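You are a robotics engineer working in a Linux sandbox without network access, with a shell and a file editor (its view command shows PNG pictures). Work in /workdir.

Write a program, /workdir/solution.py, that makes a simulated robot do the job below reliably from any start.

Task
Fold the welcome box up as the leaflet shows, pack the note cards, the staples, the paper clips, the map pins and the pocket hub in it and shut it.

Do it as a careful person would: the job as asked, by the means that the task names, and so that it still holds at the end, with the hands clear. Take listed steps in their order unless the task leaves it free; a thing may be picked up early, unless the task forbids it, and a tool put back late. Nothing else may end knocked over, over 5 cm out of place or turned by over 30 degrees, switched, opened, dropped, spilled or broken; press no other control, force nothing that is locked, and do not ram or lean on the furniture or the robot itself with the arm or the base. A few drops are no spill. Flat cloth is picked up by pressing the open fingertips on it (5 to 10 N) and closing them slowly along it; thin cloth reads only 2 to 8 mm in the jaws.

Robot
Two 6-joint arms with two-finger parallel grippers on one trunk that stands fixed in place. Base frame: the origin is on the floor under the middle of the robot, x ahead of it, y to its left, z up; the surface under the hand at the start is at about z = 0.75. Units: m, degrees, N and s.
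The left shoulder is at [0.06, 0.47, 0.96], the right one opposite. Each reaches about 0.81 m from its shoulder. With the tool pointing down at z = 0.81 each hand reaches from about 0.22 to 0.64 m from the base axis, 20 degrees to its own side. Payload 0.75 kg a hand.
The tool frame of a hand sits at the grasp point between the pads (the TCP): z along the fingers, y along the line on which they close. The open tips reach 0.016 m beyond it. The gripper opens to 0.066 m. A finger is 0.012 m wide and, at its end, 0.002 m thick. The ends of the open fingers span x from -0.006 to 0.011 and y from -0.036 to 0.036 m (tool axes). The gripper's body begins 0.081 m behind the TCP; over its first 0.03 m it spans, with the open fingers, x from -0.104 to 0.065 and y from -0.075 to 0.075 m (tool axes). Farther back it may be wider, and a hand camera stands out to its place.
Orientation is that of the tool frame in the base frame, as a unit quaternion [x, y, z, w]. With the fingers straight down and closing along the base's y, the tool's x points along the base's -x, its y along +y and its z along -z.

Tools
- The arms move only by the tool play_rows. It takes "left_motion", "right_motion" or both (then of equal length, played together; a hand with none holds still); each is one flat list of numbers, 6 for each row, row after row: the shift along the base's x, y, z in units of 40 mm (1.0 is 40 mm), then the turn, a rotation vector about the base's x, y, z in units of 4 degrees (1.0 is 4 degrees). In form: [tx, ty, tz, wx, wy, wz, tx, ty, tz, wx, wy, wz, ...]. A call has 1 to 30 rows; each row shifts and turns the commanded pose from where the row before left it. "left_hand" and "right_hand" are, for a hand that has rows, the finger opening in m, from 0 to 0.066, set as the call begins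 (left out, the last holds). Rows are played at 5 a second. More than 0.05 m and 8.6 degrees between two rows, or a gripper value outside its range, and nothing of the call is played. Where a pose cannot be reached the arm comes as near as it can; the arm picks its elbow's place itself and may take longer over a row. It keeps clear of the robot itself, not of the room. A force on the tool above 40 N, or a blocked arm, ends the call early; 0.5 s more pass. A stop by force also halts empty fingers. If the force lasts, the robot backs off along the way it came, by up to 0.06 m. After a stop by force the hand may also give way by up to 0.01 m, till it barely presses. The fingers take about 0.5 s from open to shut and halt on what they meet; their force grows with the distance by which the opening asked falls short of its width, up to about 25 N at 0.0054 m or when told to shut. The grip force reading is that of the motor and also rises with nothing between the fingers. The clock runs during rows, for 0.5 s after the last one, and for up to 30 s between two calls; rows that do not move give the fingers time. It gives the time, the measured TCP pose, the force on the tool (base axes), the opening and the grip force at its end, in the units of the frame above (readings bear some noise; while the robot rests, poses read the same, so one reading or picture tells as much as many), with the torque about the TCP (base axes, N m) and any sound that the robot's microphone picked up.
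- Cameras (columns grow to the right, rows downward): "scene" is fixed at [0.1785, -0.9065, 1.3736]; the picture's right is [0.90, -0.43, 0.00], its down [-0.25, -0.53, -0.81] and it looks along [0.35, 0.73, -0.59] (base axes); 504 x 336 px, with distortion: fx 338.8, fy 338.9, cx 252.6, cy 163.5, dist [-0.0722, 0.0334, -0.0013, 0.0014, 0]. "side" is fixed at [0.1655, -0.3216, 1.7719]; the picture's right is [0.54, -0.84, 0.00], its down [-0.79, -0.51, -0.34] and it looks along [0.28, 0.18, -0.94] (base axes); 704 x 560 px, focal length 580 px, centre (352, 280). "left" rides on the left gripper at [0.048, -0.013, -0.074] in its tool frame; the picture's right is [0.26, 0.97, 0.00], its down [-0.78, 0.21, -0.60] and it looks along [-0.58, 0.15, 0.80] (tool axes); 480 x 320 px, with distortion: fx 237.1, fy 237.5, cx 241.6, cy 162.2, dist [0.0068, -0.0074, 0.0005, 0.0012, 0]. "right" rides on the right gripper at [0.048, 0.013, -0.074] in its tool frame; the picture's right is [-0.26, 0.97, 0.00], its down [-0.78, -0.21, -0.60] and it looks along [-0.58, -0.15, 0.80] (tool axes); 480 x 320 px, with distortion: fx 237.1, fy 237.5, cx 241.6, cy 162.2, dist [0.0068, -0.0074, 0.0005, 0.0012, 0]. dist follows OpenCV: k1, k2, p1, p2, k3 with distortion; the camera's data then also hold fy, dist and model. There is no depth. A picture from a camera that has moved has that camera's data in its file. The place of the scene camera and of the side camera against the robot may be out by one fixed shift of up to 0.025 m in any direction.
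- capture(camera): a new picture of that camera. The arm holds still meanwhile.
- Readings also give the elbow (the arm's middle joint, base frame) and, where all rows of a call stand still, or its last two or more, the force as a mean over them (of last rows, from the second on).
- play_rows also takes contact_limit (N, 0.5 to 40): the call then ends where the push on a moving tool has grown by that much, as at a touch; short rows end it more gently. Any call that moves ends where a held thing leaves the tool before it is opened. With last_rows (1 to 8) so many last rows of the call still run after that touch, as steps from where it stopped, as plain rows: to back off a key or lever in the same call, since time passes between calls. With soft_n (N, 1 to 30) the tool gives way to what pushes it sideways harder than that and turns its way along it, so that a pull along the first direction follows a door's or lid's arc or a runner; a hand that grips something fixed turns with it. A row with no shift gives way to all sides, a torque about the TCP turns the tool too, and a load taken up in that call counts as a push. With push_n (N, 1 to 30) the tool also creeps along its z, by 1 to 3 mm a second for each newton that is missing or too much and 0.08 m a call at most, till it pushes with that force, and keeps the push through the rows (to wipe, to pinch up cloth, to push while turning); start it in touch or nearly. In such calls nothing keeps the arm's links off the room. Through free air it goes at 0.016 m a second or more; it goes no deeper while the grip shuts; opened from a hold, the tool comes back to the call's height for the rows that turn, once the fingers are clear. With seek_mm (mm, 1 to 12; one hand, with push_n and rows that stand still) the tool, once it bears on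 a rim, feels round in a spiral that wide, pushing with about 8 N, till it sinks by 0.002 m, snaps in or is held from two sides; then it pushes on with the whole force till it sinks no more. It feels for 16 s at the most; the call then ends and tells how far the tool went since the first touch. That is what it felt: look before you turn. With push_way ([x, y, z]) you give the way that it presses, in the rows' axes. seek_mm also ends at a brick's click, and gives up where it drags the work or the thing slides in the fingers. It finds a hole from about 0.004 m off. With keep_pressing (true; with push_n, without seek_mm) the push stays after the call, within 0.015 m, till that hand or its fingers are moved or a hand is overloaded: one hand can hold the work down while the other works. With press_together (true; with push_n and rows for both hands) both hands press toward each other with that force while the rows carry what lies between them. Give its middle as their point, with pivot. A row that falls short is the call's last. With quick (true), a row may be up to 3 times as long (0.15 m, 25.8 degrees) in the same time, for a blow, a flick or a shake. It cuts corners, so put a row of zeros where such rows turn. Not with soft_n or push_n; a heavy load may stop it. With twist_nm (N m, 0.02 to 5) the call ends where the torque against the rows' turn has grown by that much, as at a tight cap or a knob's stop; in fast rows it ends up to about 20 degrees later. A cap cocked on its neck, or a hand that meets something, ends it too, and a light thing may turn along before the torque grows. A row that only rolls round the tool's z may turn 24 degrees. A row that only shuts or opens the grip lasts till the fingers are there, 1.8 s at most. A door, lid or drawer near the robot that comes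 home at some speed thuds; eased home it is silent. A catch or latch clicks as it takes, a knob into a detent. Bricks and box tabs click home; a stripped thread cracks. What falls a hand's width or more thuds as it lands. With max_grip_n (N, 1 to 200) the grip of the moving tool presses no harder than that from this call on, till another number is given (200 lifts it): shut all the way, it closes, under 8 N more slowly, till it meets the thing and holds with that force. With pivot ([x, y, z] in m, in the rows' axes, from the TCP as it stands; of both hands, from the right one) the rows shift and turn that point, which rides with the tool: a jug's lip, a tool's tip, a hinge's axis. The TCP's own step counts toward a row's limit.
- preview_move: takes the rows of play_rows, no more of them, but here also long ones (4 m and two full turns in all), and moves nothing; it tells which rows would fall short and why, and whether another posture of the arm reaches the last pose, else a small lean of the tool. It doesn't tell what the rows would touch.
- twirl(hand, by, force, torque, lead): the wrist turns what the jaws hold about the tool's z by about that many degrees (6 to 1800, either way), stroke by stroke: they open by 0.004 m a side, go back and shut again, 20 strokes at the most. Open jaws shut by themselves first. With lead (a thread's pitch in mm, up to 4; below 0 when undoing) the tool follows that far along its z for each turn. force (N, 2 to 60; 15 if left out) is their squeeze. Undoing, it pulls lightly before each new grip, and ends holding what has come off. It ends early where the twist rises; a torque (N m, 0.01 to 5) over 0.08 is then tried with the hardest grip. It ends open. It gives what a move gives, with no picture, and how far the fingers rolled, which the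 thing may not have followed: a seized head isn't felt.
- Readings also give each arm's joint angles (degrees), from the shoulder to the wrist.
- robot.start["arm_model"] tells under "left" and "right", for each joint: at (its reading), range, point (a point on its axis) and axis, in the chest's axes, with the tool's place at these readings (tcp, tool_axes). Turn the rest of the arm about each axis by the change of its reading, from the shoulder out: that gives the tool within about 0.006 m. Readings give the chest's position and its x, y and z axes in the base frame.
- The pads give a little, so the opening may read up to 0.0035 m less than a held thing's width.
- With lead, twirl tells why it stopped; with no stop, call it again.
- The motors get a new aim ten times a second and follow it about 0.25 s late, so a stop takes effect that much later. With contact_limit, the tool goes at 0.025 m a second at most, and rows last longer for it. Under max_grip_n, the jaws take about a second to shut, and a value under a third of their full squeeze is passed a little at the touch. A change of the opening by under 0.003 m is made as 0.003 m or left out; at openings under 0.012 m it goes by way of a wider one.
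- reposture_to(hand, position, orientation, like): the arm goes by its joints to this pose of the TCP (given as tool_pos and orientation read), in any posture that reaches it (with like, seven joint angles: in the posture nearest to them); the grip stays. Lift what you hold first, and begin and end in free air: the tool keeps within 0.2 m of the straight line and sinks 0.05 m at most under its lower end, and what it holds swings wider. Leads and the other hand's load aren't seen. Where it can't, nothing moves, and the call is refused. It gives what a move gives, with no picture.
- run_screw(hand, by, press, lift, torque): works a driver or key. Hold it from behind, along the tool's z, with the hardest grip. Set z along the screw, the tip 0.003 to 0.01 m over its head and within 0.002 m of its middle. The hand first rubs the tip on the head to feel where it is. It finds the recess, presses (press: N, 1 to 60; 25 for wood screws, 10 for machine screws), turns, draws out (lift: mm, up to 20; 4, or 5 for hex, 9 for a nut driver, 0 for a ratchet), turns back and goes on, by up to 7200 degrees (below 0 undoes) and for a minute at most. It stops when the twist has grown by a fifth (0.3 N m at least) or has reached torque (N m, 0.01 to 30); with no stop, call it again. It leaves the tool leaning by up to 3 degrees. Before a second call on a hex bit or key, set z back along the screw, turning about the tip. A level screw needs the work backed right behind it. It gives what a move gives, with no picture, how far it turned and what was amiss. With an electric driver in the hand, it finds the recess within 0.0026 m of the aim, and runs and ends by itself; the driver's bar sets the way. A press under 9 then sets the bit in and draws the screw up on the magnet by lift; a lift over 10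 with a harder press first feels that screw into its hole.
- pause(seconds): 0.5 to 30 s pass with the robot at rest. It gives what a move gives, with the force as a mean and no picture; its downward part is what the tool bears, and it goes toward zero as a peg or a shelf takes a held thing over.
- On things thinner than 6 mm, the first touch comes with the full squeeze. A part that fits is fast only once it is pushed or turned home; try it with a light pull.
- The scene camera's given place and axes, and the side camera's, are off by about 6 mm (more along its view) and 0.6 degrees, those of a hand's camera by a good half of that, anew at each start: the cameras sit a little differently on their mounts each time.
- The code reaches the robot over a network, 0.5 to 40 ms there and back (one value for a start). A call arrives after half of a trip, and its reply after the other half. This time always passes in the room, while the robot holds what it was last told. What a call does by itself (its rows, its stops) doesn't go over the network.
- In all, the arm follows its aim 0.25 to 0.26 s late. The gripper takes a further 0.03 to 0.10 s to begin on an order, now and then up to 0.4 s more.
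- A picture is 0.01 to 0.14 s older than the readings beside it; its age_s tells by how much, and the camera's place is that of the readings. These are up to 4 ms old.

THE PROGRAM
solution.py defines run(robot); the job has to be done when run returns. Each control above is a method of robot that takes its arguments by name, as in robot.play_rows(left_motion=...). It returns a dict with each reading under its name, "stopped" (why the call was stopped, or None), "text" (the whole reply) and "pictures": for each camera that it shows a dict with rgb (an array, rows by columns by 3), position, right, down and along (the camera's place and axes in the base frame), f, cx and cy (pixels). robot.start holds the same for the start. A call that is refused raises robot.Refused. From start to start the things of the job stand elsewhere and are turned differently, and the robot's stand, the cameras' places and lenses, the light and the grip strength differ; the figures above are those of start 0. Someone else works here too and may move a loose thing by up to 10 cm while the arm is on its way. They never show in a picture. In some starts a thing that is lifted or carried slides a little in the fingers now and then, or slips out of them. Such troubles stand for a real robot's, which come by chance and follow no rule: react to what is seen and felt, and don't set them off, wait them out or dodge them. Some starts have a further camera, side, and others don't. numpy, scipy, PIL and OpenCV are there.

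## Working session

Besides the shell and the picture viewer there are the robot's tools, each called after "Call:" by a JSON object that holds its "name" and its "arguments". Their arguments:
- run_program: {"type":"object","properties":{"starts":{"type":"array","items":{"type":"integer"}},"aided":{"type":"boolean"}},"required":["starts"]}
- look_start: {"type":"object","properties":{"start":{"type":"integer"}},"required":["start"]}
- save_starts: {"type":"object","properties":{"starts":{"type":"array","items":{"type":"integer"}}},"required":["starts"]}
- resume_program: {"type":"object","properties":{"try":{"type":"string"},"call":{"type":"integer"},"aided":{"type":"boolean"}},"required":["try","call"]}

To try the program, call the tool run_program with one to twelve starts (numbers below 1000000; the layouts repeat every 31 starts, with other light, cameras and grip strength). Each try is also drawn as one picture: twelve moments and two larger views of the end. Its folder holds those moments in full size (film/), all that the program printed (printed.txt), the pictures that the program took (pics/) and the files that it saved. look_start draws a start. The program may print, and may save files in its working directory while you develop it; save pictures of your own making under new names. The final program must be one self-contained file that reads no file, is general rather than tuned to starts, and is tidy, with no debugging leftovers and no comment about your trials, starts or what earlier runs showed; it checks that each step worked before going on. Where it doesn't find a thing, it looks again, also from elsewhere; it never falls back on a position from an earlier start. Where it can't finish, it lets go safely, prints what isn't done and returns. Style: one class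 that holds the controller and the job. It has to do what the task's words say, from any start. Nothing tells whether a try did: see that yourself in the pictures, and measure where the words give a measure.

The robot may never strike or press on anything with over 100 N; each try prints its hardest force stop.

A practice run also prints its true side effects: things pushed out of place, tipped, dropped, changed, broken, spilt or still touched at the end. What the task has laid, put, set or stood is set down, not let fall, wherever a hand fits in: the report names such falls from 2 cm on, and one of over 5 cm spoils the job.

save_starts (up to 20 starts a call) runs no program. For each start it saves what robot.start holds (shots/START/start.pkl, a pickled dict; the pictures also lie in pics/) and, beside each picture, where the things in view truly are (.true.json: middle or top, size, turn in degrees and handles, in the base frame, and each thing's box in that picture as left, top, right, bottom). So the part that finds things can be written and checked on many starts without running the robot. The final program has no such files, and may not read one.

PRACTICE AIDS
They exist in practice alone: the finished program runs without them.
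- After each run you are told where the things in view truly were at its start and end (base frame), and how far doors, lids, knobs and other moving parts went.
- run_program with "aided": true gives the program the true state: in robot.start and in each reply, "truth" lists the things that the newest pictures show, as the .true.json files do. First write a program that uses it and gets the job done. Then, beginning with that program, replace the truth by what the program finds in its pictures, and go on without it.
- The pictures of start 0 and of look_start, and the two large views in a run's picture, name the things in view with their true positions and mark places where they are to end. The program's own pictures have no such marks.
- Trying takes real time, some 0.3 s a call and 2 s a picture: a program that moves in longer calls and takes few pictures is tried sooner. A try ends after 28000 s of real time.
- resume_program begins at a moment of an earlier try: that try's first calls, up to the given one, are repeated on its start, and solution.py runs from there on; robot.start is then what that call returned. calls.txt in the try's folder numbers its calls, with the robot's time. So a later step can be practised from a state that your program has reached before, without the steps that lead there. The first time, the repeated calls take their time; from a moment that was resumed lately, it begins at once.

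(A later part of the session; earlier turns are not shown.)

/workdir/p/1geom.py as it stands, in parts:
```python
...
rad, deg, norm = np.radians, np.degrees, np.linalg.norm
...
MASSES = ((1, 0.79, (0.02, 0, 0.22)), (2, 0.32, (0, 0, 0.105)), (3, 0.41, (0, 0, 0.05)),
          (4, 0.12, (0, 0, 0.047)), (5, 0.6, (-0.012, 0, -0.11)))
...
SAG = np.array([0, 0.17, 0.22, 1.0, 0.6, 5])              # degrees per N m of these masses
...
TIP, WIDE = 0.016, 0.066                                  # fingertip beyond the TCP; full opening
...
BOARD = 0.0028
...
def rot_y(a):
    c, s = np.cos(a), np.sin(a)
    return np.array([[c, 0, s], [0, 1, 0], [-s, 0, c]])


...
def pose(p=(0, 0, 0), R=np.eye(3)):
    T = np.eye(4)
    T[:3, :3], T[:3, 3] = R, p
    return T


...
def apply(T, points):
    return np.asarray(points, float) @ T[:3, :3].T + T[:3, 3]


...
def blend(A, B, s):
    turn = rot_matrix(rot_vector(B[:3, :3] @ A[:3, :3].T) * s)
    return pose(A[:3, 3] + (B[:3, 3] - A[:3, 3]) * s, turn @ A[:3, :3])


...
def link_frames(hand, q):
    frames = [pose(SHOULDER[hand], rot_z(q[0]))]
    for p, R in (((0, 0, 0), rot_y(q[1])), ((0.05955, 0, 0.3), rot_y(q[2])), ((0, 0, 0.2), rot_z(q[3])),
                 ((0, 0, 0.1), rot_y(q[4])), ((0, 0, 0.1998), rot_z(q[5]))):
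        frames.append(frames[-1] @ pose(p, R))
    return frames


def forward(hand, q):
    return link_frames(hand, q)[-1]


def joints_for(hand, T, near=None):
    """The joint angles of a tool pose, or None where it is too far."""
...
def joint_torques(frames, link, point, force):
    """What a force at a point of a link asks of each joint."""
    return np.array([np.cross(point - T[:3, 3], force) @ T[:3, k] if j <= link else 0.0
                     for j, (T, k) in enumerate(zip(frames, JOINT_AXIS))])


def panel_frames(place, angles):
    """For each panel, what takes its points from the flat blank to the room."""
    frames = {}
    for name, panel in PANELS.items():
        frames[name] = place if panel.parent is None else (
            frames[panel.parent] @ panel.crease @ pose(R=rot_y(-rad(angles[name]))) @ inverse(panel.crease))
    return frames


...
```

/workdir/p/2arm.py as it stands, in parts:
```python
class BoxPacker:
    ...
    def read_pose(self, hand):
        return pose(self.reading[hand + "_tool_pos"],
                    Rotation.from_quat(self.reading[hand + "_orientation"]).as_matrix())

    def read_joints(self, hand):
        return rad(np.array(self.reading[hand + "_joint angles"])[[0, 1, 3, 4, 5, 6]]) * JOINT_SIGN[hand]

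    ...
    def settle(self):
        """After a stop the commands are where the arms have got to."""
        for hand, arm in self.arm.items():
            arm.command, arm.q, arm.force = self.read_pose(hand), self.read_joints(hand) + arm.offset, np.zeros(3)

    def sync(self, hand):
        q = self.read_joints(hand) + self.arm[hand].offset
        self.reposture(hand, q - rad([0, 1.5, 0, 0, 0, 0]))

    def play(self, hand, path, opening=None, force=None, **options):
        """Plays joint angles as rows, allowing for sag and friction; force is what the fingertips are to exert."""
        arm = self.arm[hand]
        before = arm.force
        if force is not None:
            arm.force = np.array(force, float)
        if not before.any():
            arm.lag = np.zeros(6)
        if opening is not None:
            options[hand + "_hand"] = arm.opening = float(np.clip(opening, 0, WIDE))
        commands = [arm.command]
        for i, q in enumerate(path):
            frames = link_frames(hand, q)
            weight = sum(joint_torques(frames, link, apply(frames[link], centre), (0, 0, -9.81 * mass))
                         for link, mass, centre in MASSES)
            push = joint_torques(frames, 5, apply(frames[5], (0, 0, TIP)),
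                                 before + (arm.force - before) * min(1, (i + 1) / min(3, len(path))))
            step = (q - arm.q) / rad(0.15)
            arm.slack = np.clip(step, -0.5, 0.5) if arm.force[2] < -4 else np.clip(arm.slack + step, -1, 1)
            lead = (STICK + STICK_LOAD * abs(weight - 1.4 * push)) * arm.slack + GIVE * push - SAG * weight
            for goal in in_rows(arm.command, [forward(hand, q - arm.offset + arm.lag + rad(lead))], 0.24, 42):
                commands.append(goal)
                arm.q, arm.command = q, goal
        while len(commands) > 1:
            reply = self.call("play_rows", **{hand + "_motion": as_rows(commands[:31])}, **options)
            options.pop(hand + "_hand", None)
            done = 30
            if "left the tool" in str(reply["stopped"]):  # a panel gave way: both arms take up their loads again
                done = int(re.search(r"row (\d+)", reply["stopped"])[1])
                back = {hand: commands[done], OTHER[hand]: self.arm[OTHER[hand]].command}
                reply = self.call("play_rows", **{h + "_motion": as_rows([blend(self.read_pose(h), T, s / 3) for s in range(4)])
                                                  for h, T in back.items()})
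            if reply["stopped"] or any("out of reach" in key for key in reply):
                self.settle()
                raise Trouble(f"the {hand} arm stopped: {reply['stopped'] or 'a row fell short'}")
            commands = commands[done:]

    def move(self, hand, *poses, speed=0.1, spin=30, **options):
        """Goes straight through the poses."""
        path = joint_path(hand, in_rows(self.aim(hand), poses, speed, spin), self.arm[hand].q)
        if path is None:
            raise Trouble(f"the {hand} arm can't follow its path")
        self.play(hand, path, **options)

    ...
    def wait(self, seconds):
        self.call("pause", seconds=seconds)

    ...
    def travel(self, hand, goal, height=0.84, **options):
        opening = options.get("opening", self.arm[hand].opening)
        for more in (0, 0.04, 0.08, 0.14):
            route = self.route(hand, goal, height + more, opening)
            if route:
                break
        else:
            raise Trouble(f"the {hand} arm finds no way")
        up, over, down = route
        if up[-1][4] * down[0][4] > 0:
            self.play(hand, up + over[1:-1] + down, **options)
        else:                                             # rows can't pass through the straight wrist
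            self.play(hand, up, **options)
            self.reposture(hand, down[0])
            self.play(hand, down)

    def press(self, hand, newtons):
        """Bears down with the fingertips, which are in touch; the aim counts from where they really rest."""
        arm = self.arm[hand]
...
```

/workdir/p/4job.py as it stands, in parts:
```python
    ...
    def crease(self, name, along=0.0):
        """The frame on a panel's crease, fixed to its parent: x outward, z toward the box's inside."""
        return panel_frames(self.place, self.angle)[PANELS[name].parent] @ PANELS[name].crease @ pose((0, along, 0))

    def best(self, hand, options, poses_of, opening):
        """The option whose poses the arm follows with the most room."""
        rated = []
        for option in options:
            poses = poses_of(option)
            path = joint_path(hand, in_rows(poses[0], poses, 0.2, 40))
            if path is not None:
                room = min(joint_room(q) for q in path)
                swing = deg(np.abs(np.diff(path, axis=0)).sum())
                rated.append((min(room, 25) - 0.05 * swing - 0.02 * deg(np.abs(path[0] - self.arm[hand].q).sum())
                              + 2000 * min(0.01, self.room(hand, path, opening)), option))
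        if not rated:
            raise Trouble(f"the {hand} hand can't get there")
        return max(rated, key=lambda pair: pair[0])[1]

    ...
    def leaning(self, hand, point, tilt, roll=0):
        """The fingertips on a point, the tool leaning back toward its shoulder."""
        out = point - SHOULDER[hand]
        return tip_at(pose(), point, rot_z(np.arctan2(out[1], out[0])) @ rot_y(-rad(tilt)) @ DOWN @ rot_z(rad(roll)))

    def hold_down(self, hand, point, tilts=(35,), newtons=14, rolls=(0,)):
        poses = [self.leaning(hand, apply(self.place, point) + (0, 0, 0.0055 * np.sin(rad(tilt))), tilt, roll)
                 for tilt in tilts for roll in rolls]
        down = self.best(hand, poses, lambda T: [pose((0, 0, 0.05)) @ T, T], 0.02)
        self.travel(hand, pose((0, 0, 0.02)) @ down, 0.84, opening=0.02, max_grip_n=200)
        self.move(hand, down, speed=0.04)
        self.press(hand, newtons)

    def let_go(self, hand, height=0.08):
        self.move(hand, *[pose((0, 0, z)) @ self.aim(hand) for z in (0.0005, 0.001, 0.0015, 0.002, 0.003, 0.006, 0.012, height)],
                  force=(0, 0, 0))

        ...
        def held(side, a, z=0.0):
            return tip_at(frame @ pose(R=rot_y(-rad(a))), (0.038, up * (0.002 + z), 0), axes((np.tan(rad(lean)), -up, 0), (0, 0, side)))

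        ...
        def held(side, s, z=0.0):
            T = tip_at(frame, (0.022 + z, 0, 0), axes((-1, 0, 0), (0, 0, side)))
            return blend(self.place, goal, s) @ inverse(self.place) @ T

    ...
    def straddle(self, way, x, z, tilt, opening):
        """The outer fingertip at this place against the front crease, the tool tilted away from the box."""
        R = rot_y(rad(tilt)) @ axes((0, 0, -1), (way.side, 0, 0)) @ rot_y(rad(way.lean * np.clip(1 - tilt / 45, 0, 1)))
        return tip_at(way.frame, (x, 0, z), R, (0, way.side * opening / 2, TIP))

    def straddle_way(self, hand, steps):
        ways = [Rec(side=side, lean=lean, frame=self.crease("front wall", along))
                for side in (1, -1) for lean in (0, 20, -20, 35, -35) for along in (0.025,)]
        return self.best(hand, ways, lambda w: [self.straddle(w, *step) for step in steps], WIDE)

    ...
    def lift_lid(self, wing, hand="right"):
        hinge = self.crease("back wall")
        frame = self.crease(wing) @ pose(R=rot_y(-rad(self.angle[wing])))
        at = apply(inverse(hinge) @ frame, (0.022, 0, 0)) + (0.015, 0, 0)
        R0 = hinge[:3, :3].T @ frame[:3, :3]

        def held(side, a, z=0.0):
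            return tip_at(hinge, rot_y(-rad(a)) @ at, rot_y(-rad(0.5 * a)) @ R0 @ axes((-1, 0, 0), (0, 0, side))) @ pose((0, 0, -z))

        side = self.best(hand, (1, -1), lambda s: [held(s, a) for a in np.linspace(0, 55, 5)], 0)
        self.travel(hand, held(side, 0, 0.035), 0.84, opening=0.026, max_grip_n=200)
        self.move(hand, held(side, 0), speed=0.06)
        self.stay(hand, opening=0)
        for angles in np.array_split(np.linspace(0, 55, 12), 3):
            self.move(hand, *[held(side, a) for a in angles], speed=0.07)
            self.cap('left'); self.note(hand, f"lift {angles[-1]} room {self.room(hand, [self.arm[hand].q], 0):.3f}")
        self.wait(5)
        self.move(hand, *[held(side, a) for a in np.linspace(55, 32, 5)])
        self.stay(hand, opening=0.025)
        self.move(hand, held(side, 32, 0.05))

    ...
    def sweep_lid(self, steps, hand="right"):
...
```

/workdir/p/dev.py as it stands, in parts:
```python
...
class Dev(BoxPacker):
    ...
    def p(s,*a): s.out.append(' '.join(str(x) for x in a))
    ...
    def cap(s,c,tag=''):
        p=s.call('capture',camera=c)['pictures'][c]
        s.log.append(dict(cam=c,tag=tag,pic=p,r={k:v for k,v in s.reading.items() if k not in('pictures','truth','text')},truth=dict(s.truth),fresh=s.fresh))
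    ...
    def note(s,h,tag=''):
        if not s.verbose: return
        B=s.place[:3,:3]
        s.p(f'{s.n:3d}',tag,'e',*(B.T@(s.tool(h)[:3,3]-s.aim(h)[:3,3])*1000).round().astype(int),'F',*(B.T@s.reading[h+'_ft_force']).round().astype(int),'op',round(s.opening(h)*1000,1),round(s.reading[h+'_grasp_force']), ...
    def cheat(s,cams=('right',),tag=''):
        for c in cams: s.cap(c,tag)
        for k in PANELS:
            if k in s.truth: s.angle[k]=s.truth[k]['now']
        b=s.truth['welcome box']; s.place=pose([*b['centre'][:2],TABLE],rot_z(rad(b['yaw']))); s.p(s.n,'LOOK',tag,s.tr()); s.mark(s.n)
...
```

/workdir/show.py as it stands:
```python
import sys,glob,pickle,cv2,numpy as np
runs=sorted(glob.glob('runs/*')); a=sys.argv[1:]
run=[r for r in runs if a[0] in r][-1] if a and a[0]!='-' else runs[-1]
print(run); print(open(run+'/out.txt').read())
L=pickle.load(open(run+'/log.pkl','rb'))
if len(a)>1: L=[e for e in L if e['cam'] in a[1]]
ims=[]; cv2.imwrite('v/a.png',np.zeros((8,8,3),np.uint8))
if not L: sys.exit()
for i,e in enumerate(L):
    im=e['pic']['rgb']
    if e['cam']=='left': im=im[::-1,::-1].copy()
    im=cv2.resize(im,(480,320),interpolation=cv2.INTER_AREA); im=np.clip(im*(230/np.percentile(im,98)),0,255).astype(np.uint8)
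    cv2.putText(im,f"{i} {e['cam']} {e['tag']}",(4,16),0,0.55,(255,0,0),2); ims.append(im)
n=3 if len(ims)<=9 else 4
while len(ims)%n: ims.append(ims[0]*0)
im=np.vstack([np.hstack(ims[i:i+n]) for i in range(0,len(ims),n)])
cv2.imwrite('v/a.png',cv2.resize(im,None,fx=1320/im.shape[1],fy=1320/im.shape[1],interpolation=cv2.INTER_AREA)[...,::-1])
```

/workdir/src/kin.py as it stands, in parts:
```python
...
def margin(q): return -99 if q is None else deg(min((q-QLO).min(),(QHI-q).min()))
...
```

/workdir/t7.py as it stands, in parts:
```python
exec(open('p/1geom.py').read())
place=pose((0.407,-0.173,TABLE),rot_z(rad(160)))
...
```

View /workdir/v/a.png

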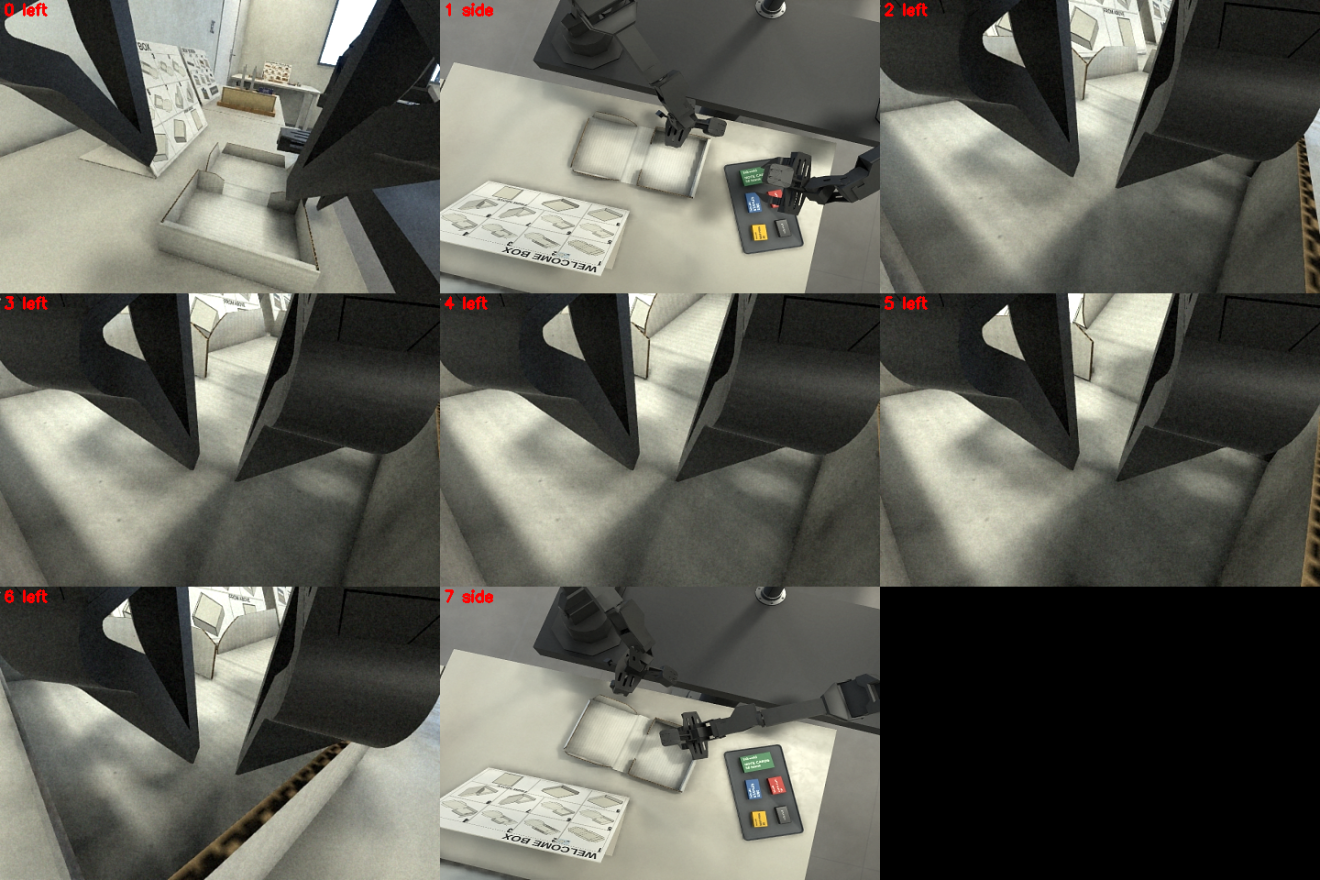

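```bash
cd /workdir
python3 - <<'EOF'
s=open('p/2arm.py').read()
s=s.replace('''        """After a stop the commands are where the arms have got to."""
        for hand, arm in self.arm.items():
            arm.command, arm.q, arm.force = self.read_pose(hand), self.read_joints(hand) + arm.offset, np.zeros(3)
''','''        """After a stop the commands are where the arms have got to."""
        for hand, arm in self.arm.items():
            arm.command, arm.q, arm.force = self.holding(hand), self.read_joints(hand) + arm.offset, np.zeros(3)

    def holding(self, hand):
        """The command that keeps an arm where it is against its own weight."""
        q = joints_for(hand, self.read_pose(hand), self.read_joints(hand))
        return forward(hand, q - rad(SAG * weight_torques(link_frames(hand, q))))

    def true_up(self, hand):
        """In free air, what the tool is off its aim tells how far the command is from what it was taken to be."""
        arm, tool, aim = self.arm[hand], self.tool(hand), self.aim(hand)
        if norm(self.reading[hand + "_ft_force"]) < 15:
            arm.command = pose(arm.command[:3, 3] + tool[:3, 3] - aim[:3, 3], tool[:3, :3] @ aim[:3, :3].T @ arm.command[:3, :3])
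''')
s=s.replace('''            weight = sum(joint_torques(frames, link, apply(frames[link], centre), (0, 0, -9.81 * mass))
                         for link, mass, centre in MASSES)
''','''            weight = weight_torques(frames)
''')
s=s.replace("blend(self.read_pose(h), T, s / 3)","blend(self.holding(h), T, s / 3)")
s=s.replace('''            self.play(hand, up + over[1:-1] + down, **options)
''','''            self.play(hand, up + over[1:-1] + down[:1], **options)
            self.note(hand, "over")
            self.true_up(hand)
''').replace('''            self.play(hand, down)
''','''        self.play(hand, down)
        self.note(hand, "down")
        self.true_up(hand)
''')
open('p/2arm.py','w').write(s)
s=open('p/1geom.py').read()
s=s.replace('''def panel_frames(''','''def weight_torques(frames):
    return sum(joint_torques(frames, link, apply(frames[link], centre), (0, 0, -9.81 * mass))
               for link, mass, centre in MASSES)


def panel_frames(''')
open('p/1geom.py','w').write(s)
s=open('p/4job.py').read()
s=s.replace('''            if path is not None:
                room = min(joint''','''            if path is not None and self.room(hand, path, opening) > -0.008:
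                room = min(joint''')
s=s.replace("np.linspace(0, 55, 5)","np.linspace(0, 42, 5)").replace("np.linspace(0, 55, 12)","np.linspace(0, 42, 12)").replace("np.linspace(55, 32, 5)","np.linspace(42, 24, 5)").replace("held(side, 32, 0.05)","held(side, 24, 0.05)")
s=s.replace('''    def straddle_way(self, hand, steps):
        ways = [Rec(side=side, lean=lean, frame=self.crease("front wall", along))
                for side in (1, -1) for lean in (0, 20, -20, 35, -35) for along in (0.025,)]''','''    def straddle_way(self, hand, steps, name="front wall", alongs=(0.025,)):
        ways = [Rec(side=side, lean=lean, frame=self.crease(name, along))
                for side in (1, -1) for lean in (0, 20, -20, 35, -35) for along in alongs]''')
s+='''
    def raise_back(self, hand="right"):
        def step(wall, lid, along=0.133, off=0.0):
            a, b = rad(wall), rad(wall + lid)
            x, _, z = 0.0475 * np.array([np.cos(a), 0, np.sin(a)]) + rot_y(-b) @ (along, 0, -BOARD / 2 - off)
            return x, z, 52, WIDE

        wall, lid = self.angle["back wall"], self.angle["lid"]
        steps = [step(wall, lid, 0.185, 0.015), step(wall, lid, off=0.015)] + [
            step(a, b) for a, b in zip(np.linspace(wall, 92, 7), np.linspace(lid + 6, lid + 14, 7))]
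        way = self.straddle_way(hand, steps, "back wall", (0,))
        self.travel(hand, self.straddle(way, *steps[0]) @ pose((0, 0, -0.04)), 0.9, opening=WIDE, max_grip_n=200)
        self.move(hand, *[self.straddle(way, *s) for s in steps[:2]], speed=0.06)
        for s in steps[2:]:
            self.move(hand, self.straddle(way, *s), speed=0.06)
            self.cap('side'); self.note(hand, f"raise room {self.room(hand, [self.arm[hand].q], WIDE):.3f} L{self.reading['left_ft_force']}")
        self.wait(6)
        self.move(hand, *[self.straddle(way, *step(a, lid, off=0.005)) for a in (85, 70, 52)], self.straddle(way, *step(52, lid, 0.2, 0.05)))
'''
open('p/4job.py','w').write(s)
EOF
cat > p/x.py <<'EOF'
STATE=('067_start29',442)
def job(d):
    d.travel('right',d.leaning('right',np.array([0.3,-0.36,0.86]),0))
    d.hold_down('left',(0.02,0.01,BOARD),(10,15,20,25,30,35),16,(0,180)); d.note('left','anchor'); d.cheat(('left',)); d.p(deg(d.arm['left'].q),d.room('left',[d.arm['left'].q],0.02))
    d.lift_lid('right lid wing'); d.cheat(('left','side'))
    d.raise_back(); d.cheat(('left','side'))
EOF
./mk
```

```text
(no output)
```

Call:
{"name": "resume_program", "arguments": {"try": "067_start29", "call": 442, "aided": true}}

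```text
start 29: the program ran to its end; ended at 880 s after 45 calls; force stops 0; side effects: kit box is still touched; picture: runs/068_start29/film.png
truly, at the start (base frame, m): welcome box middle [0.407, -0.18, 0.751], turned 160.0 degrees; note cards middle [0.367, 0.118, 0.763], turned 119.0 degrees; welcome box inside top [0.406, -0.181, 0.753], turned 160.0 degrees; staples middle [0.456, 0.13, 0.762], turned -156.0 degrees; paper clips middle [0.426, 0.189, 0.764], turned -151.0 degrees; map pins middle [0.545, 0.169, 0.764], turned -158.0 degrees; pocket hub middle [0.514, 0.229, 0.762], turned -152.0 degrees; welcome box right front ear middle [0.326, -0.036, 0.751], turned to -0.0 degrees (shut 90.0, open 0.0); welcome box right side middle [0.289, -0.137, 0.751], turned to 0.0 degrees (shut 90.0, open 0.0); welcome box right back ear middle [0.253, -0.235, 0.751], turned to 0.0 degrees (shut 90.0, open 0.0); welcome box front wall middle [0.443, -0.08, 0.751], turned to -0.0 degrees (shut 90.0, open 0.0); goods tray middle [0.455, 0.161, 0.754], turned 116.0 degrees; welcome box wall top middle [0.452, -0.055, 0.751], turned to -0.0 degrees (shut 90.0, open 0.0); welcome box inner wall middle [0.462, -0.029, 0.751], turned to -0.0 degrees (shut 90.0, open 0.0); welcome box back wall middle [0.37, -0.279, 0.751], turned to -0.0 degrees (shut 90.0, open 0.0); welcome box right lid wing middle [0.226, -0.337, 0.751], turned to 0.0 degrees (shut 90.0, open 0.0)
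truly, at the end (base frame, m): welcome box middle [0.391, -0.118, 0.751], turned -178.0 degrees; note cards middle [0.367, 0.118, 0.763], turned 119.0 degrees; welcome box inside top [0.391, -0.12, 0.753], turned -178.0 degrees; staples middle [0.456, 0.13, 0.762], turned -156.0 degrees; paper clips middle [0.426, 0.189, 0.764], turned -151.0 degrees; map pins middle [0.545, 0.169, 0.764], turned -158.0 degrees; pocket hub middle [0.514, 0.229, 0.762], turned -152.0 degrees; welcome box right side middle [0.29, -0.121, 0.776], turned to 90.0 degrees (shut 90.0, open 0.0); welcome box inner wall middle [0.388, -0.043, 0.776], turned to 86.6 degrees (shut 90.0, open 0.0); welcome box front wall middle [0.388, -0.036, 0.776], turned to 89.4 degrees (shut 90.0, open 0.0); welcome box wall top middle [0.388, -0.04, 0.799], turned to 92.5 degrees (shut 90.0, open 0.0); welcome box right back ear middle [0.319, -0.199, 0.775], turned to 88.4 degrees (shut 90.0, open 0.0); welcome box back wall middle [0.395, -0.223, 0.756], turned to 11.8 degrees (shut 90.0, open 0.0); welcome box lid flap middle [0.399, -0.365, 0.853], turned to 103.1 degrees (shut 90.0, open 0.0); welcome box left back ear middle [0.468, -0.195, 0.776], turned to 87.9 degrees (shut 90.0, open 0.0); welcome box left side middle [0.493, -0.115, 0.776], turned to 89.6 degrees (shut 90.0, open 0.0)
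truly, parts that move: welcome box right front ear turns from 90 (shut) to 0 (open) degrees: -0 at the start, -0 to -0 on the way, -0 at the end; welcome box right side turns from 90 (shut) to 0 (open) degrees: 0 at the start, 0 to 90 on the way, 90 at the end; welcome box right back ear turns from 90 (shut) to 0 (open) degrees: 0 at the start, 0 to 88.4 on the way, 88.4 at the end; welcome box front wall turns from 90 (shut) to 0 (open) degrees: -0 at the start, -0 to 89.4 on the way, 89.4 at the end; welcome box wall top turns from 90 (shut) to 0 (open) degrees: -0 at the start, -0 to 92.5 on the way, 92.5 at the end; welcome box inner wall turns from 90 (shut) to 0 (open) degrees: -0 at the start, -0 to 86.6 on the way, 86.6 at the end; welcome box back wall turns from 90 (shut) to 0 (open) degrees: -0 at the start, -0.1 to 41.4 on the way, 11.8 at the end; welcome box right lid wing turns from 90 (shut) to 0 (open) degrees: 0 at the start, 0 to 70.5 on the way, 69.5 at the end
```

```bash
cd /workdir; python3 show.py
```

```text
runs/068_start29
443 over e -2 -1 0 F -4 -2 -1 op 19.7 0 box 0.391 -0.122 -179 
444 down e 0 0 0 F -2 -2 0 op 19.7 0 box 0.391 -0.122 -179 
445 over e -1 7 18 F 5 -9 0 op 20.4 0 box 0.391 -0.122 -179 
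446 down e -3 0 1 F -1 1 2 op 20.4 0 box 0.391 -0.122 -179 
449 anchor e 0 -1 0 F -3 5 14 op 20.4 0 box 0.391 -0.122 -179 
450 LOOK  box 0.391 -0.122 -179 
[-62.6788  65.4334  40.0049   0.      49.5617  -0.    ] 0.007247244437680356
451 over e 1 2 -1 F -2 -1 0 op 25.8 0 box 0.391 -0.122 -179 
452 down e 0 -1 1 F 0 0 3 op 25.8 0 box 0.391 -0.122 -179 
456 lift 11.454545454545455 room -0.006 e 0 0 -2 F -3 -1 -7 op 2.0 33 box 0.39 -0.122 -179  bw=12 l=-2
458 lift 26.727272727272727 room 0.026 e 2 1 -3 F -2 1 -8 op 2.0 33 box 0.39 -0.122 -179  bw=26
460 lift 42.0 room 0.043 e 3 3 -4 F 0 3 -6 op 2.4 32 box 0.389 -0.123 -180  bw=41
466 LOOK  box 0.389 -0.123 -180  bw=14
467 over e 2 1 -1 F 2 -2 1 op 66.0 0 box 0.389 -0.123 -180 
468 down e -1 1 0 F 0 1 2 op 66.0 0 box 0.389 -0.122 -180 
471 raise room 0.064 L[0.0, 0.2, 19.2] e -6 19 1 F 0 13 2 op 66.0 1 box 0.391 -0.119 -178  bw=19 l=2 lf=116
473 raise room 0.069 L[-0.3, 2.1, 19.0] e -7 19 3 F 4 13 6 op 66.0 1 box 0.391 -0.118 -178  bw=23 l=12 lf=118
475 raise room 0.062 L[-0.7, 1.3, 19.0] e -6 6 5 F 0 5 3 op 65.6 0 box 0.391 -0.118 -178  bw=12 l=47 lf=114
477 raise room 0.052 L[0.2, 1.9, 18.4] e -5 2 5 F -1 3 1 op 65.6 0 box 0.391 -0.118 -178  bw=20 l=56 lf=110
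479 raise room 0.022 L[0.1, 0.3, 19.5] e 1 -2 2 F 2 0 -2 op 66.0 0 box 0.391 -0.118 -178  bw=12
481 raise room 0.004 L[-0.3, 0.3, 18.0] e 1 -2 0 F 3 2 0 op 66.0 0 box 0.391 -0.118 -178 
483 raise room -0.003 L[-0.6, 3.0, 17.0] e -8 5 4 F 2 8 7 op 65.6 0 box 0.391 -0.118 -178 
487 LOOK  box 0.391 -0.118 -178  lf=103
real 79 calls 487
```

```bash
cd /workdir; python3 - <<'EOF'
import pickle,cv2,numpy as np
L=pickle.load(open('runs/068_start29/log.pkl','rb'))
ims=[e['pic']['rgb'][170:400,130:430] for e in L if e['cam']=='side'][:6]
ims=[cv2.resize(i,None,fx=1.45,fy=1.45,interpolation=cv2.INTER_CUBIC) for i in ims]
cv2.imwrite('v/b.png',np.vstack([np.hstack(ims[:3]),np.hstack(ims[3:6])])[...,::-1])
for e in L[4:9]:
    print(e['cam'],e['r']['right_tool_pos'],{k:(e['truth'][k]['centre'],e['truth'][k]['now'],k in e['fresh']) for k in ('lid','lid flap','back wall')})
print(L[-1]['truth']['lid flap'])
EOF
```

```text
left [0.2634, -0.3271, 0.8893] {'lid': ([0.391, -0.319, 0.799], 6.4, False), 'lid flap': ([0.391, -0.391, 0.817], 102.5, False), 'back wall': ([0.39, -0.228, 0.758], 14.5, True)}
side [0.2634, -0.3271, 0.8893] {'lid': ([0.391, -0.319, 0.799], 6.4, False), 'lid flap': ([0.391, -0.391, 0.817], 102.5, False), 'back wall': ([0.39, -0.228, 0.758], 14.5, True)}
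side [0.3989, -0.3829, 0.8606] {'lid': ([0.396, -0.318, 0.793], 1.6, True), 'lid flap': ([0.398, -0.375, 0.833], 115.8, True), 'back wall': ([0.393, -0.223, 0.759], 18.6, True)}
side [0.3995, -0.3613, 0.9004] {'lid': ([0.397, -0.307, 0.815], 12.5, True), 'lid flap': ([0.398, -0.351, 0.867], 118.3, True), 'back wall': ([0.394, -0.222, 0.761], 22.9, True)}
side [0.3985, -0.3177, 0.9338] {'lid': ([0.397, -0.286, 0.827], 47.3, True), 'lid flap': ([0.397, -0.306, 0.895], 114.1, True), 'back wall': ([0.395, -0.223, 0.756], 11.7, True)}
{'name': 'welcome box lid flap', 'centre': [0.399, -0.365, 0.853], 'handles': [[0.399, -0.356, 0.862]], 'moves': 'turns', 'axis': [-1.0, -0.03, 0.0], 'pivot': [0.4, -0.378, 0.839], 'now': 103.1, 'shut_open': [90.0, 0.0]}
```

View /workdir/v/b.png

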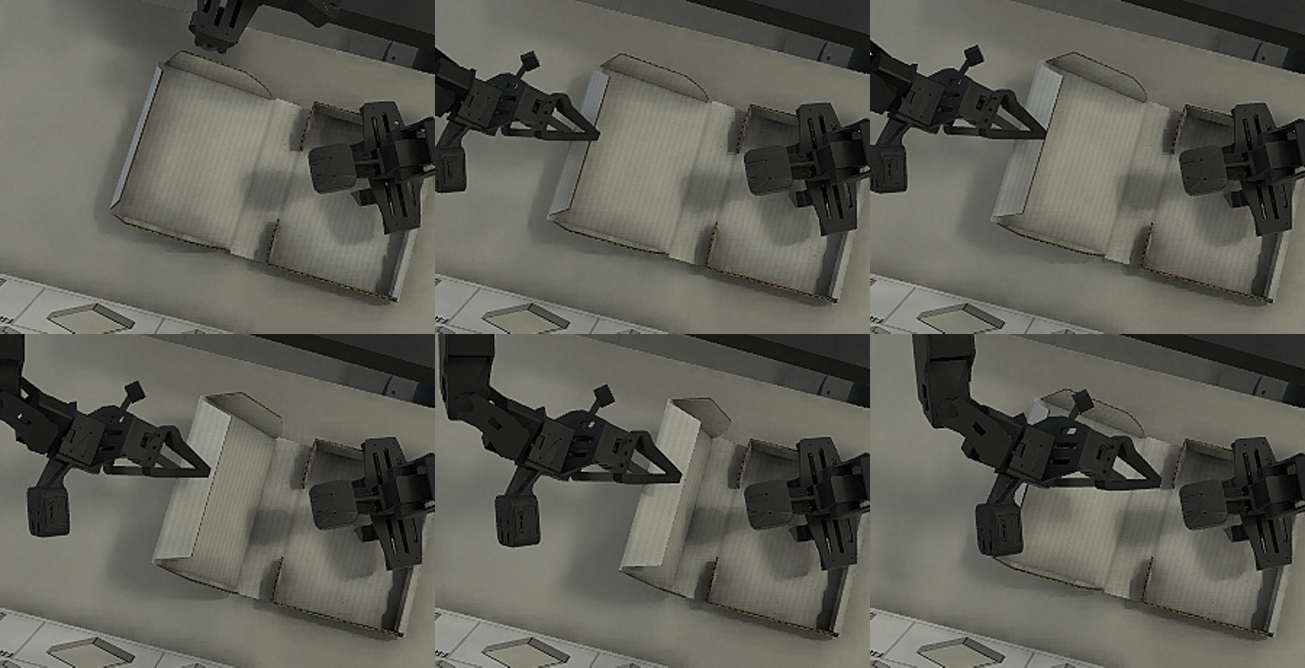

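```bash
cd /workdir; cat > p/x.py <<'EOF'
STATE=('068_start29',466)
def job(d):
    d.angle['lid']=d.truth['lid']['now']=-2
    d.cheat(('right','scene')); d.p(d.angle['lid'])
    d.raise_back(); d.cheat(('left','side','right','scene'))
    d.let_go('left'); d.cheat(('left','right'))
EOF
sed -i "s/self.cap('side'); self.note(hand, f\"raise room/self.cap('scene'); self.note(hand, f\"raise room/" p/4job.py; ./mk
```

```text
(no output)
```

Call:
{"name": "resume_program", "arguments": {"try": "068_start29", "call": 466, "aided": true}}

```text
start 29: the program ran to its end; ended at 883 s after 28 calls; force stops 0; side effects: none; picture: runs/069_start29/film.png
truly, at the start (base frame, m): welcome box middle [0.407, -0.18, 0.751], turned 160.0 degrees; note cards middle [0.367, 0.118, 0.763], turned 119.0 degrees; welcome box inside top [0.406, -0.181, 0.753], turned 160.0 degrees; staples middle [0.456, 0.13, 0.762], turned -156.0 degrees; paper clips middle [0.426, 0.189, 0.764], turned -151.0 degrees; map pins middle [0.545, 0.169, 0.764], turned -158.0 degrees; pocket hub middle [0.514, 0.229, 0.762], turned -152.0 degrees; welcome box right front ear middle [0.326, -0.036, 0.751], turned to -0.0 degrees (shut 90.0, open 0.0); welcome box right side middle [0.289, -0.137, 0.751], turned to 0.0 degrees (shut 90.0, open 0.0); welcome box right back ear middle [0.253, -0.235, 0.751], turned to 0.0 degrees (shut 90.0, open 0.0); welcome box front wall middle [0.443, -0.08, 0.751], turned to -0.0 degrees (shut 90.0, open 0.0); goods tray middle [0.455, 0.161, 0.754], turned 116.0 degrees; welcome box wall top middle [0.452, -0.055, 0.751], turned to -0.0 degrees (shut 90.0, open 0.0); welcome box inner wall middle [0.462, -0.029, 0.751], turned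 to -0.0 degrees (shut 90.0, open 0.0); welcome box back wall middle [0.37, -0.279, 0.751], turned to -0.0 degrees (shut 90.0, open 0.0); welcome box right lid wing middle [0.226, -0.337, 0.751], turned to 0.0 degrees (shut 90.0, open 0.0)
truly, at the end (base frame, m): welcome box middle [0.39, -0.122, 0.751], turned -180.0 degrees; note cards middle [0.367, 0.118, 0.763], turned 119.0 degrees; welcome box inside top [0.39, -0.124, 0.753], turned -180.0 degrees; staples middle [0.456, 0.13, 0.762], turned -156.0 degrees; paper clips middle [0.426, 0.189, 0.764], turned -151.0 degrees; map pins middle [0.545, 0.169, 0.764], turned -158.0 degrees; pocket hub middle [0.514, 0.229, 0.762], turned -152.0 degrees; welcome box lid flap middle [0.391, -0.336, 0.898], turned to 102.4 degrees (shut 90.0, open 0.0); welcome box wall top middle [0.389, -0.044, 0.799], turned to 92.5 degrees (shut 90.0, open 0.0); welcome box right side middle [0.288, -0.123, 0.776], turned to 90.0 degrees (shut 90.0, open 0.0); welcome box inner wall middle [0.389, -0.048, 0.776], turned to 86.6 degrees (shut 90.0, open 0.0); welcome box front wall middle [0.389, -0.04, 0.776], turned to 89.4 degrees (shut 90.0, open 0.0); welcome box right back ear middle [0.316, -0.202, 0.775], turned to 88.9 degrees (shut 90.0, open 0.0); welcome box back wall middle [0.391, -0.222, 0.768], turned to 42.2 degrees (shut 90.0, open 0.0); welcome box lid middle [0.391, -0.296, 0.836], turned to 0.3 degrees (shut 90.0, open 0.0); welcome box left back ear middle [0.465, -0.201, 0.776], turned to 88.4 degrees (shut 90.0, open 0.0)
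truly, parts that move: welcome box right front ear turns from 90 (shut) to 0 (open) degrees: -0 at the start, -0 to 89.6 on the way, 89.6 at the end; welcome box right side turns from 90 (shut) to 0 (open) degrees: 0 at the start, 0 to 90 on the way, 90 at the end; welcome box right back ear turns from 90 (shut) to 0 (open) degrees: 0 at the start, 0 to 89.6 on the way, 88.9 at the end; welcome box front wall turns from 90 (shut) to 0 (open) degrees: -0 at the start, -0 to 89.4 on the way, 89.4 at the end; welcome box wall top turns from 90 (shut) to 0 (open) degrees: -0 at the start, -0 to 92.5 on the way, 92.5 at the end; welcome box inner wall turns from 90 (shut) to 0 (open) degrees: -0 at the start, -0 to 86.6 on the way, 86.6 at the end; welcome box back wall turns from 90 (shut) to 0 (open) degrees: -0 at the start, -0 to 90 on the way, 42.2 at the end; welcome box right lid wing turns from 90 (shut) to 0 (open) degrees: 0 at the start, 0 to 70.5 on the way, 69.5 at the end
```

```bash
cd /workdir; python3 show.py
```

```text
runs/069_start29
468 LOOK  box 0.389 -0.123 -180 
-2
469 over e 1 2 -1 F 2 -1 0 op 66.0 0 box 0.389 -0.123 -180 
470 down e 0 2 1 F -1 1 1 op 66.0 0 box 0.389 -0.122 -180 
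473 raise room 0.061 L[2.4, -4.5, 16.6] e -1 -2 -1 F -2 0 -3 op 66.0 0 box 0.389 -0.122 -180  bw=19 l=0
475 raise room 0.072 L[1.4, -5.0, 15.8] e 1 -2 -2 F -1 0 -3 op 66.0 0 box 0.389 -0.122 -180  bw=29 l=4
477 raise room 0.070 L[2.5, -4.7, 16.2] e 1 -1 -3 F 0 1 -4 op 66.0 1 box 0.389 -0.122 -180  bw=39 l=8
479 raise room 0.056 L[1.9, -4.9, 17.0] e 0 -1 -3 F 0 2 -3 op 66.0 1 box 0.389 -0.122 -180  bw=52 l=10
481 raise room 0.036 L[1.6, -4.7, 15.6] e -1 -1 -2 F 1 1 -2 op 66.0 1 box 0.389 -0.122 -180  bw=66
483 raise room 0.009 L[2.8, -4.6, 16.5] e -1 -1 -1 F 4 2 1 op 66.0 0 box 0.389 -0.122 -180  bw=80
485 raise room 0.005 L[0.4, -0.8, 14.4] e -9 11 -3 F 4 13 2 op 66.0 1 box 0.389 -0.122 -180  bw=90
491 LOOK  box 0.39 -0.122 -180  bw=42
494 LOOK  box 0.39 -0.122 -180  l=0
real 50 calls 494
```

```bash
cd /workdir
cat > p/x.py <<'EOF'
STATE=('069_start29',494)
def job(d):
    d.hold_down('left',(0.03,-0.080,0.0508),(45,50,55),12); d.note('left','anchor'); d.cheat(('left',))
    b,l=d.angle['back wall'],d.angle['lid']
    steps=[(b,l,0.185,70,0.03),(b,l,0.13,70,0.012),(60,8,0.11,65),(80,12,0.08,60),(90,20,0.06,55),(90,40,0.07,45),(90,55,0.08,38),(90,65,0.09,32),(90,75,0.10,27),(90,83,0.11,23),(90,91,0.12,20)]
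    way=d.sweep_lid(steps)
    d.wait(8); d.cheat(('left','side'))
    d.let_go('right'); d.cheat(('left','side','right'))
    d.let_go('left'); d.wait(10); d.cheat(('left','side','right'))
EOF
sed -i "s/self.cap('left'); self.note(hand, f\"sweep/self.cap('scene'); self.note(hand, f\"sweep/" p/4job.py; ./mk
```

```text
(no output)
```

Call:
{"name": "resume_program", "arguments": {"try": "069_start29", "call": 494, "aided": true}}

```text
start 29: the program ran to its end; ended at 909 s after 26 calls; force stops 1, the hardest at 40 N; side effects: kit box roll is still touched; kit box lid is still touched; picture: runs/070_start29/film.png
truly, at the start (base frame, m): welcome box middle [0.407, -0.18, 0.751], turned 160.0 degrees; note cards middle [0.367, 0.118, 0.763], turned 119.0 degrees; welcome box inside top [0.406, -0.181, 0.753], turned 160.0 degrees; staples middle [0.456, 0.13, 0.762], turned -156.0 degrees; paper clips middle [0.426, 0.189, 0.764], turned -151.0 degrees; map pins middle [0.545, 0.169, 0.764], turned -158.0 degrees; pocket hub middle [0.514, 0.229, 0.762], turned -152.0 degrees; welcome box right front ear middle [0.326, -0.036, 0.751], turned to -0.0 degrees (shut 90.0, open 0.0); welcome box right side middle [0.289, -0.137, 0.751], turned to 0.0 degrees (shut 90.0, open 0.0); welcome box right back ear middle [0.253, -0.235, 0.751], turned to 0.0 degrees (shut 90.0, open 0.0); welcome box front wall middle [0.443, -0.08, 0.751], turned to -0.0 degrees (shut 90.0, open 0.0); goods tray middle [0.455, 0.161, 0.754], turned 116.0 degrees; welcome box wall top middle [0.452, -0.055, 0.751], turned to -0.0 degrees (shut 90.0, open 0.0); welcome box inner wall middle [0.462, -0.029, 0.751], turned to -0.0 degrees (shut 90.0,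 open 0.0); welcome box back wall middle [0.37, -0.279, 0.751], turned to -0.0 degrees (shut 90.0, open 0.0); welcome box right lid wing middle [0.226, -0.337, 0.751], turned to 0.0 degrees (shut 90.0, open 0.0)
truly, at the end (base frame, m): welcome box middle [0.42, -0.092, 0.751], turned -163.0 degrees; note cards middle [0.367, 0.118, 0.763], turned 119.0 degrees; welcome box inside top [0.421, -0.093, 0.753], turned -163.0 degrees; staples middle [0.456, 0.13, 0.762], turned -156.0 degrees; paper clips middle [0.426, 0.189, 0.764], turned -151.0 degrees; map pins middle [0.545, 0.169, 0.764], turned -158.0 degrees; pocket hub middle [0.514, 0.229, 0.762], turned -152.0 degrees; welcome box lid middle [0.429, -0.12, 0.857], turned to 40.6 degrees (shut 90.0, open 0.0); welcome box wall top middle [0.397, -0.018, 0.799], turned to 92.7 degrees (shut 90.0, open 0.0); welcome box front wall middle [0.396, -0.014, 0.776], turned to 90.4 degrees (shut 90.0, open 0.0); welcome box inner wall middle [0.398, -0.021, 0.775], turned to 86.5 degrees (shut 90.0, open 0.0); welcome box back wall middle [0.444, -0.169, 0.776], turned to 91.3 degrees (shut 90.0, open 0.0); welcome box lid flap middle [0.41, -0.06, 0.897], turned to 102.4 degrees (shut 90.0, open 0.0); welcome box left back ear middle [0.513, -0.135, 0.776], turned to 110.4 degrees (shut 90.0, open 0.0); welcome box left lid wing middle [0.52, -0.075, 0.847], turned to 78.9 degrees (shut 90.0, open 0.0); welcome box right back ear middle [0.368, -0.18, 0.776], turned to 110.5 degrees (shut 90.0, open 0.0)
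truly, parts that move: welcome box right front ear turns from 90 (shut) to 0 (open) degrees: -0 at the start, -0 to -0 on the way, -0 at the end; welcome box right side turns from 90 (shut) to 0 (open) degrees: 0 at the start, 0 to 90 on the way, 90 at the end; welcome box right back ear turns from 90 (shut) to 0 (open) degrees: 0 at the start, 0 to 110.8 on the way, 110.5 at the end; welcome box front wall turns from 90 (shut) to 0 (open) degrees: -0 at the start, -0 to 90.6 on the way, 90.4 at the end; welcome box wall top turns from 90 (shut) to 0 (open) degrees: -0 at the start, -0 to 92.7 on the way, 92.7 at the end; welcome box inner wall turns from 90 (shut) to 0 (open) degrees: -0 at the start, -0 to 86.6 on the way, 86.5 at the end; welcome box back wall turns from 90 (shut) to 0 (open) degrees: -0 at the start, -0 to 91.4 on the way, 91.3 at the end; welcome box right lid wing turns from 90 (shut) to 0 (open) degrees: 0 at the start, 0 to 69.5 on the way, 69.5 at the end
```

```bash
cd /workdir; python3 show.py
```

```text
runs/070_start29
497 down e 2 2 2 F 3 -2 2 op 20.4 0 box 0.39 -0.122 -180 
500 anchor e -1 0 2 F 0 0 14 op 20.4 0 box 0.39 -0.122 -180 
501 LOOK  box 0.39 -0.122 -180 
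502 over e 0 -3 -1 F 4 -1 1 op 11.9 0 box 0.39 -0.122 -180 
503 down e -1 0 1 F 3 -1 1 op 11.9 0 box 0.39 -0.122 -180 
505 sweep [42.2    0.3    0.13  70.     0.012] room 0.027 L[-0.6, -0.2, 14.5] e 0 1 0 F 0 0 1 op 11.9 0 box 0.39 -0.122 -180 
507 sweep [60.    8.    0.11 65.  ] room -0.001 L[0.1, -0.3, 14.7] e 1 2 -1 F -2 1 -2 op 11.9 0 box 0.39 -0.122 -180 tilt1 bw=65 l=2
509 sweep [80.   12.    0.08 60.  ] room -0.005 L[-0.6, 0.2, 15.5] e 0 2 0 F 4 3 1 op 11.9 0 box 0.39 -0.122 -180 tilt2 bw=84 l=4
511 sweep [90.   20.    0.06 55.  ] room -0.004 L[-1.6, 1.3, 14.2] e -2 5 0 F 3 2 3 op 11.6 0 box 0.389 -0.119 -179 tilt5 wt=93 iw=86 bw=90 lbe=90 l=10
513 sweep [90.   40.    0.07 45.  ] room -0.006 L[-2.9, 3.0, 15.9] e -4 7 0 F -1 5 -2 op 11.6 0 box 0.389 -0.119 -179 tilt7 l=34
515 sweep [90.   55.    0.08 38.  ] room 0.003 L[-3.0, 5.0, 16.7] e -13 19 3 F 6 13 9 op 10.9 0 box 0.396 -0.114 -178 tilt6 rbe=94 lbe=94 l=41
517 sweep [90.   65.    0.09 32.  ] room 0.018 L[-3.2, 9.8, 17.6] e -25 32 1 F 3 19 7 op 11.6 0 box 0.405 -0.106 -173 tilt1 rbe=103 lbe=103
519 sweep [90.  75.   0.1 27. ] room 0.033 L[-2.4, 10.4, 19.6] e -37 39 11 F 4 23 17 op 11.6 0 box 0.413 -0.098 -167  rbe=111 lbe=111
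520 STOP stopped in row 2 (right hand): the force on the tool passed its limit at 40 N (the readings are from after the stop); the commanded pose is now the measured one
520 NOTE stopped in row 2 (right hand) : the force on the tool passed its limit at 40 N (the readings are from after the stop); the commanded pose is now the measured one
  try: job(d)
         ~~~^^^
  File "solution.py", line 788, in job
    way=d.sweep_lid(steps)
  File "solution.py", line 703, in sweep_lid
    self.move(hand, self.on_lid(way, *step), speed=0.05)
    ~~~~~~~~~^^^^^^^^^^^^^^^^^^^^^^^^^^^^^^^^^^^^^^^^^^^
  File "solution.py", line 386, in move
    self.play(hand, path, **options)
    ~~~~~~~~~^^^^^^^^^^^^^^^^^^^^^^^
  File "solution.py", line 378, in play
    raise Trouble(f"the {hand} arm stopped: {reply['stopped'] or 'a row fell short'}")
<run_path>.Trouble: the right arm stopped: stopped in row 2 (right hand): the force on the tool passed its limit at 40 N (the readings are from after the stop); the commanded pose is now the measured one

real 35 calls 520
```

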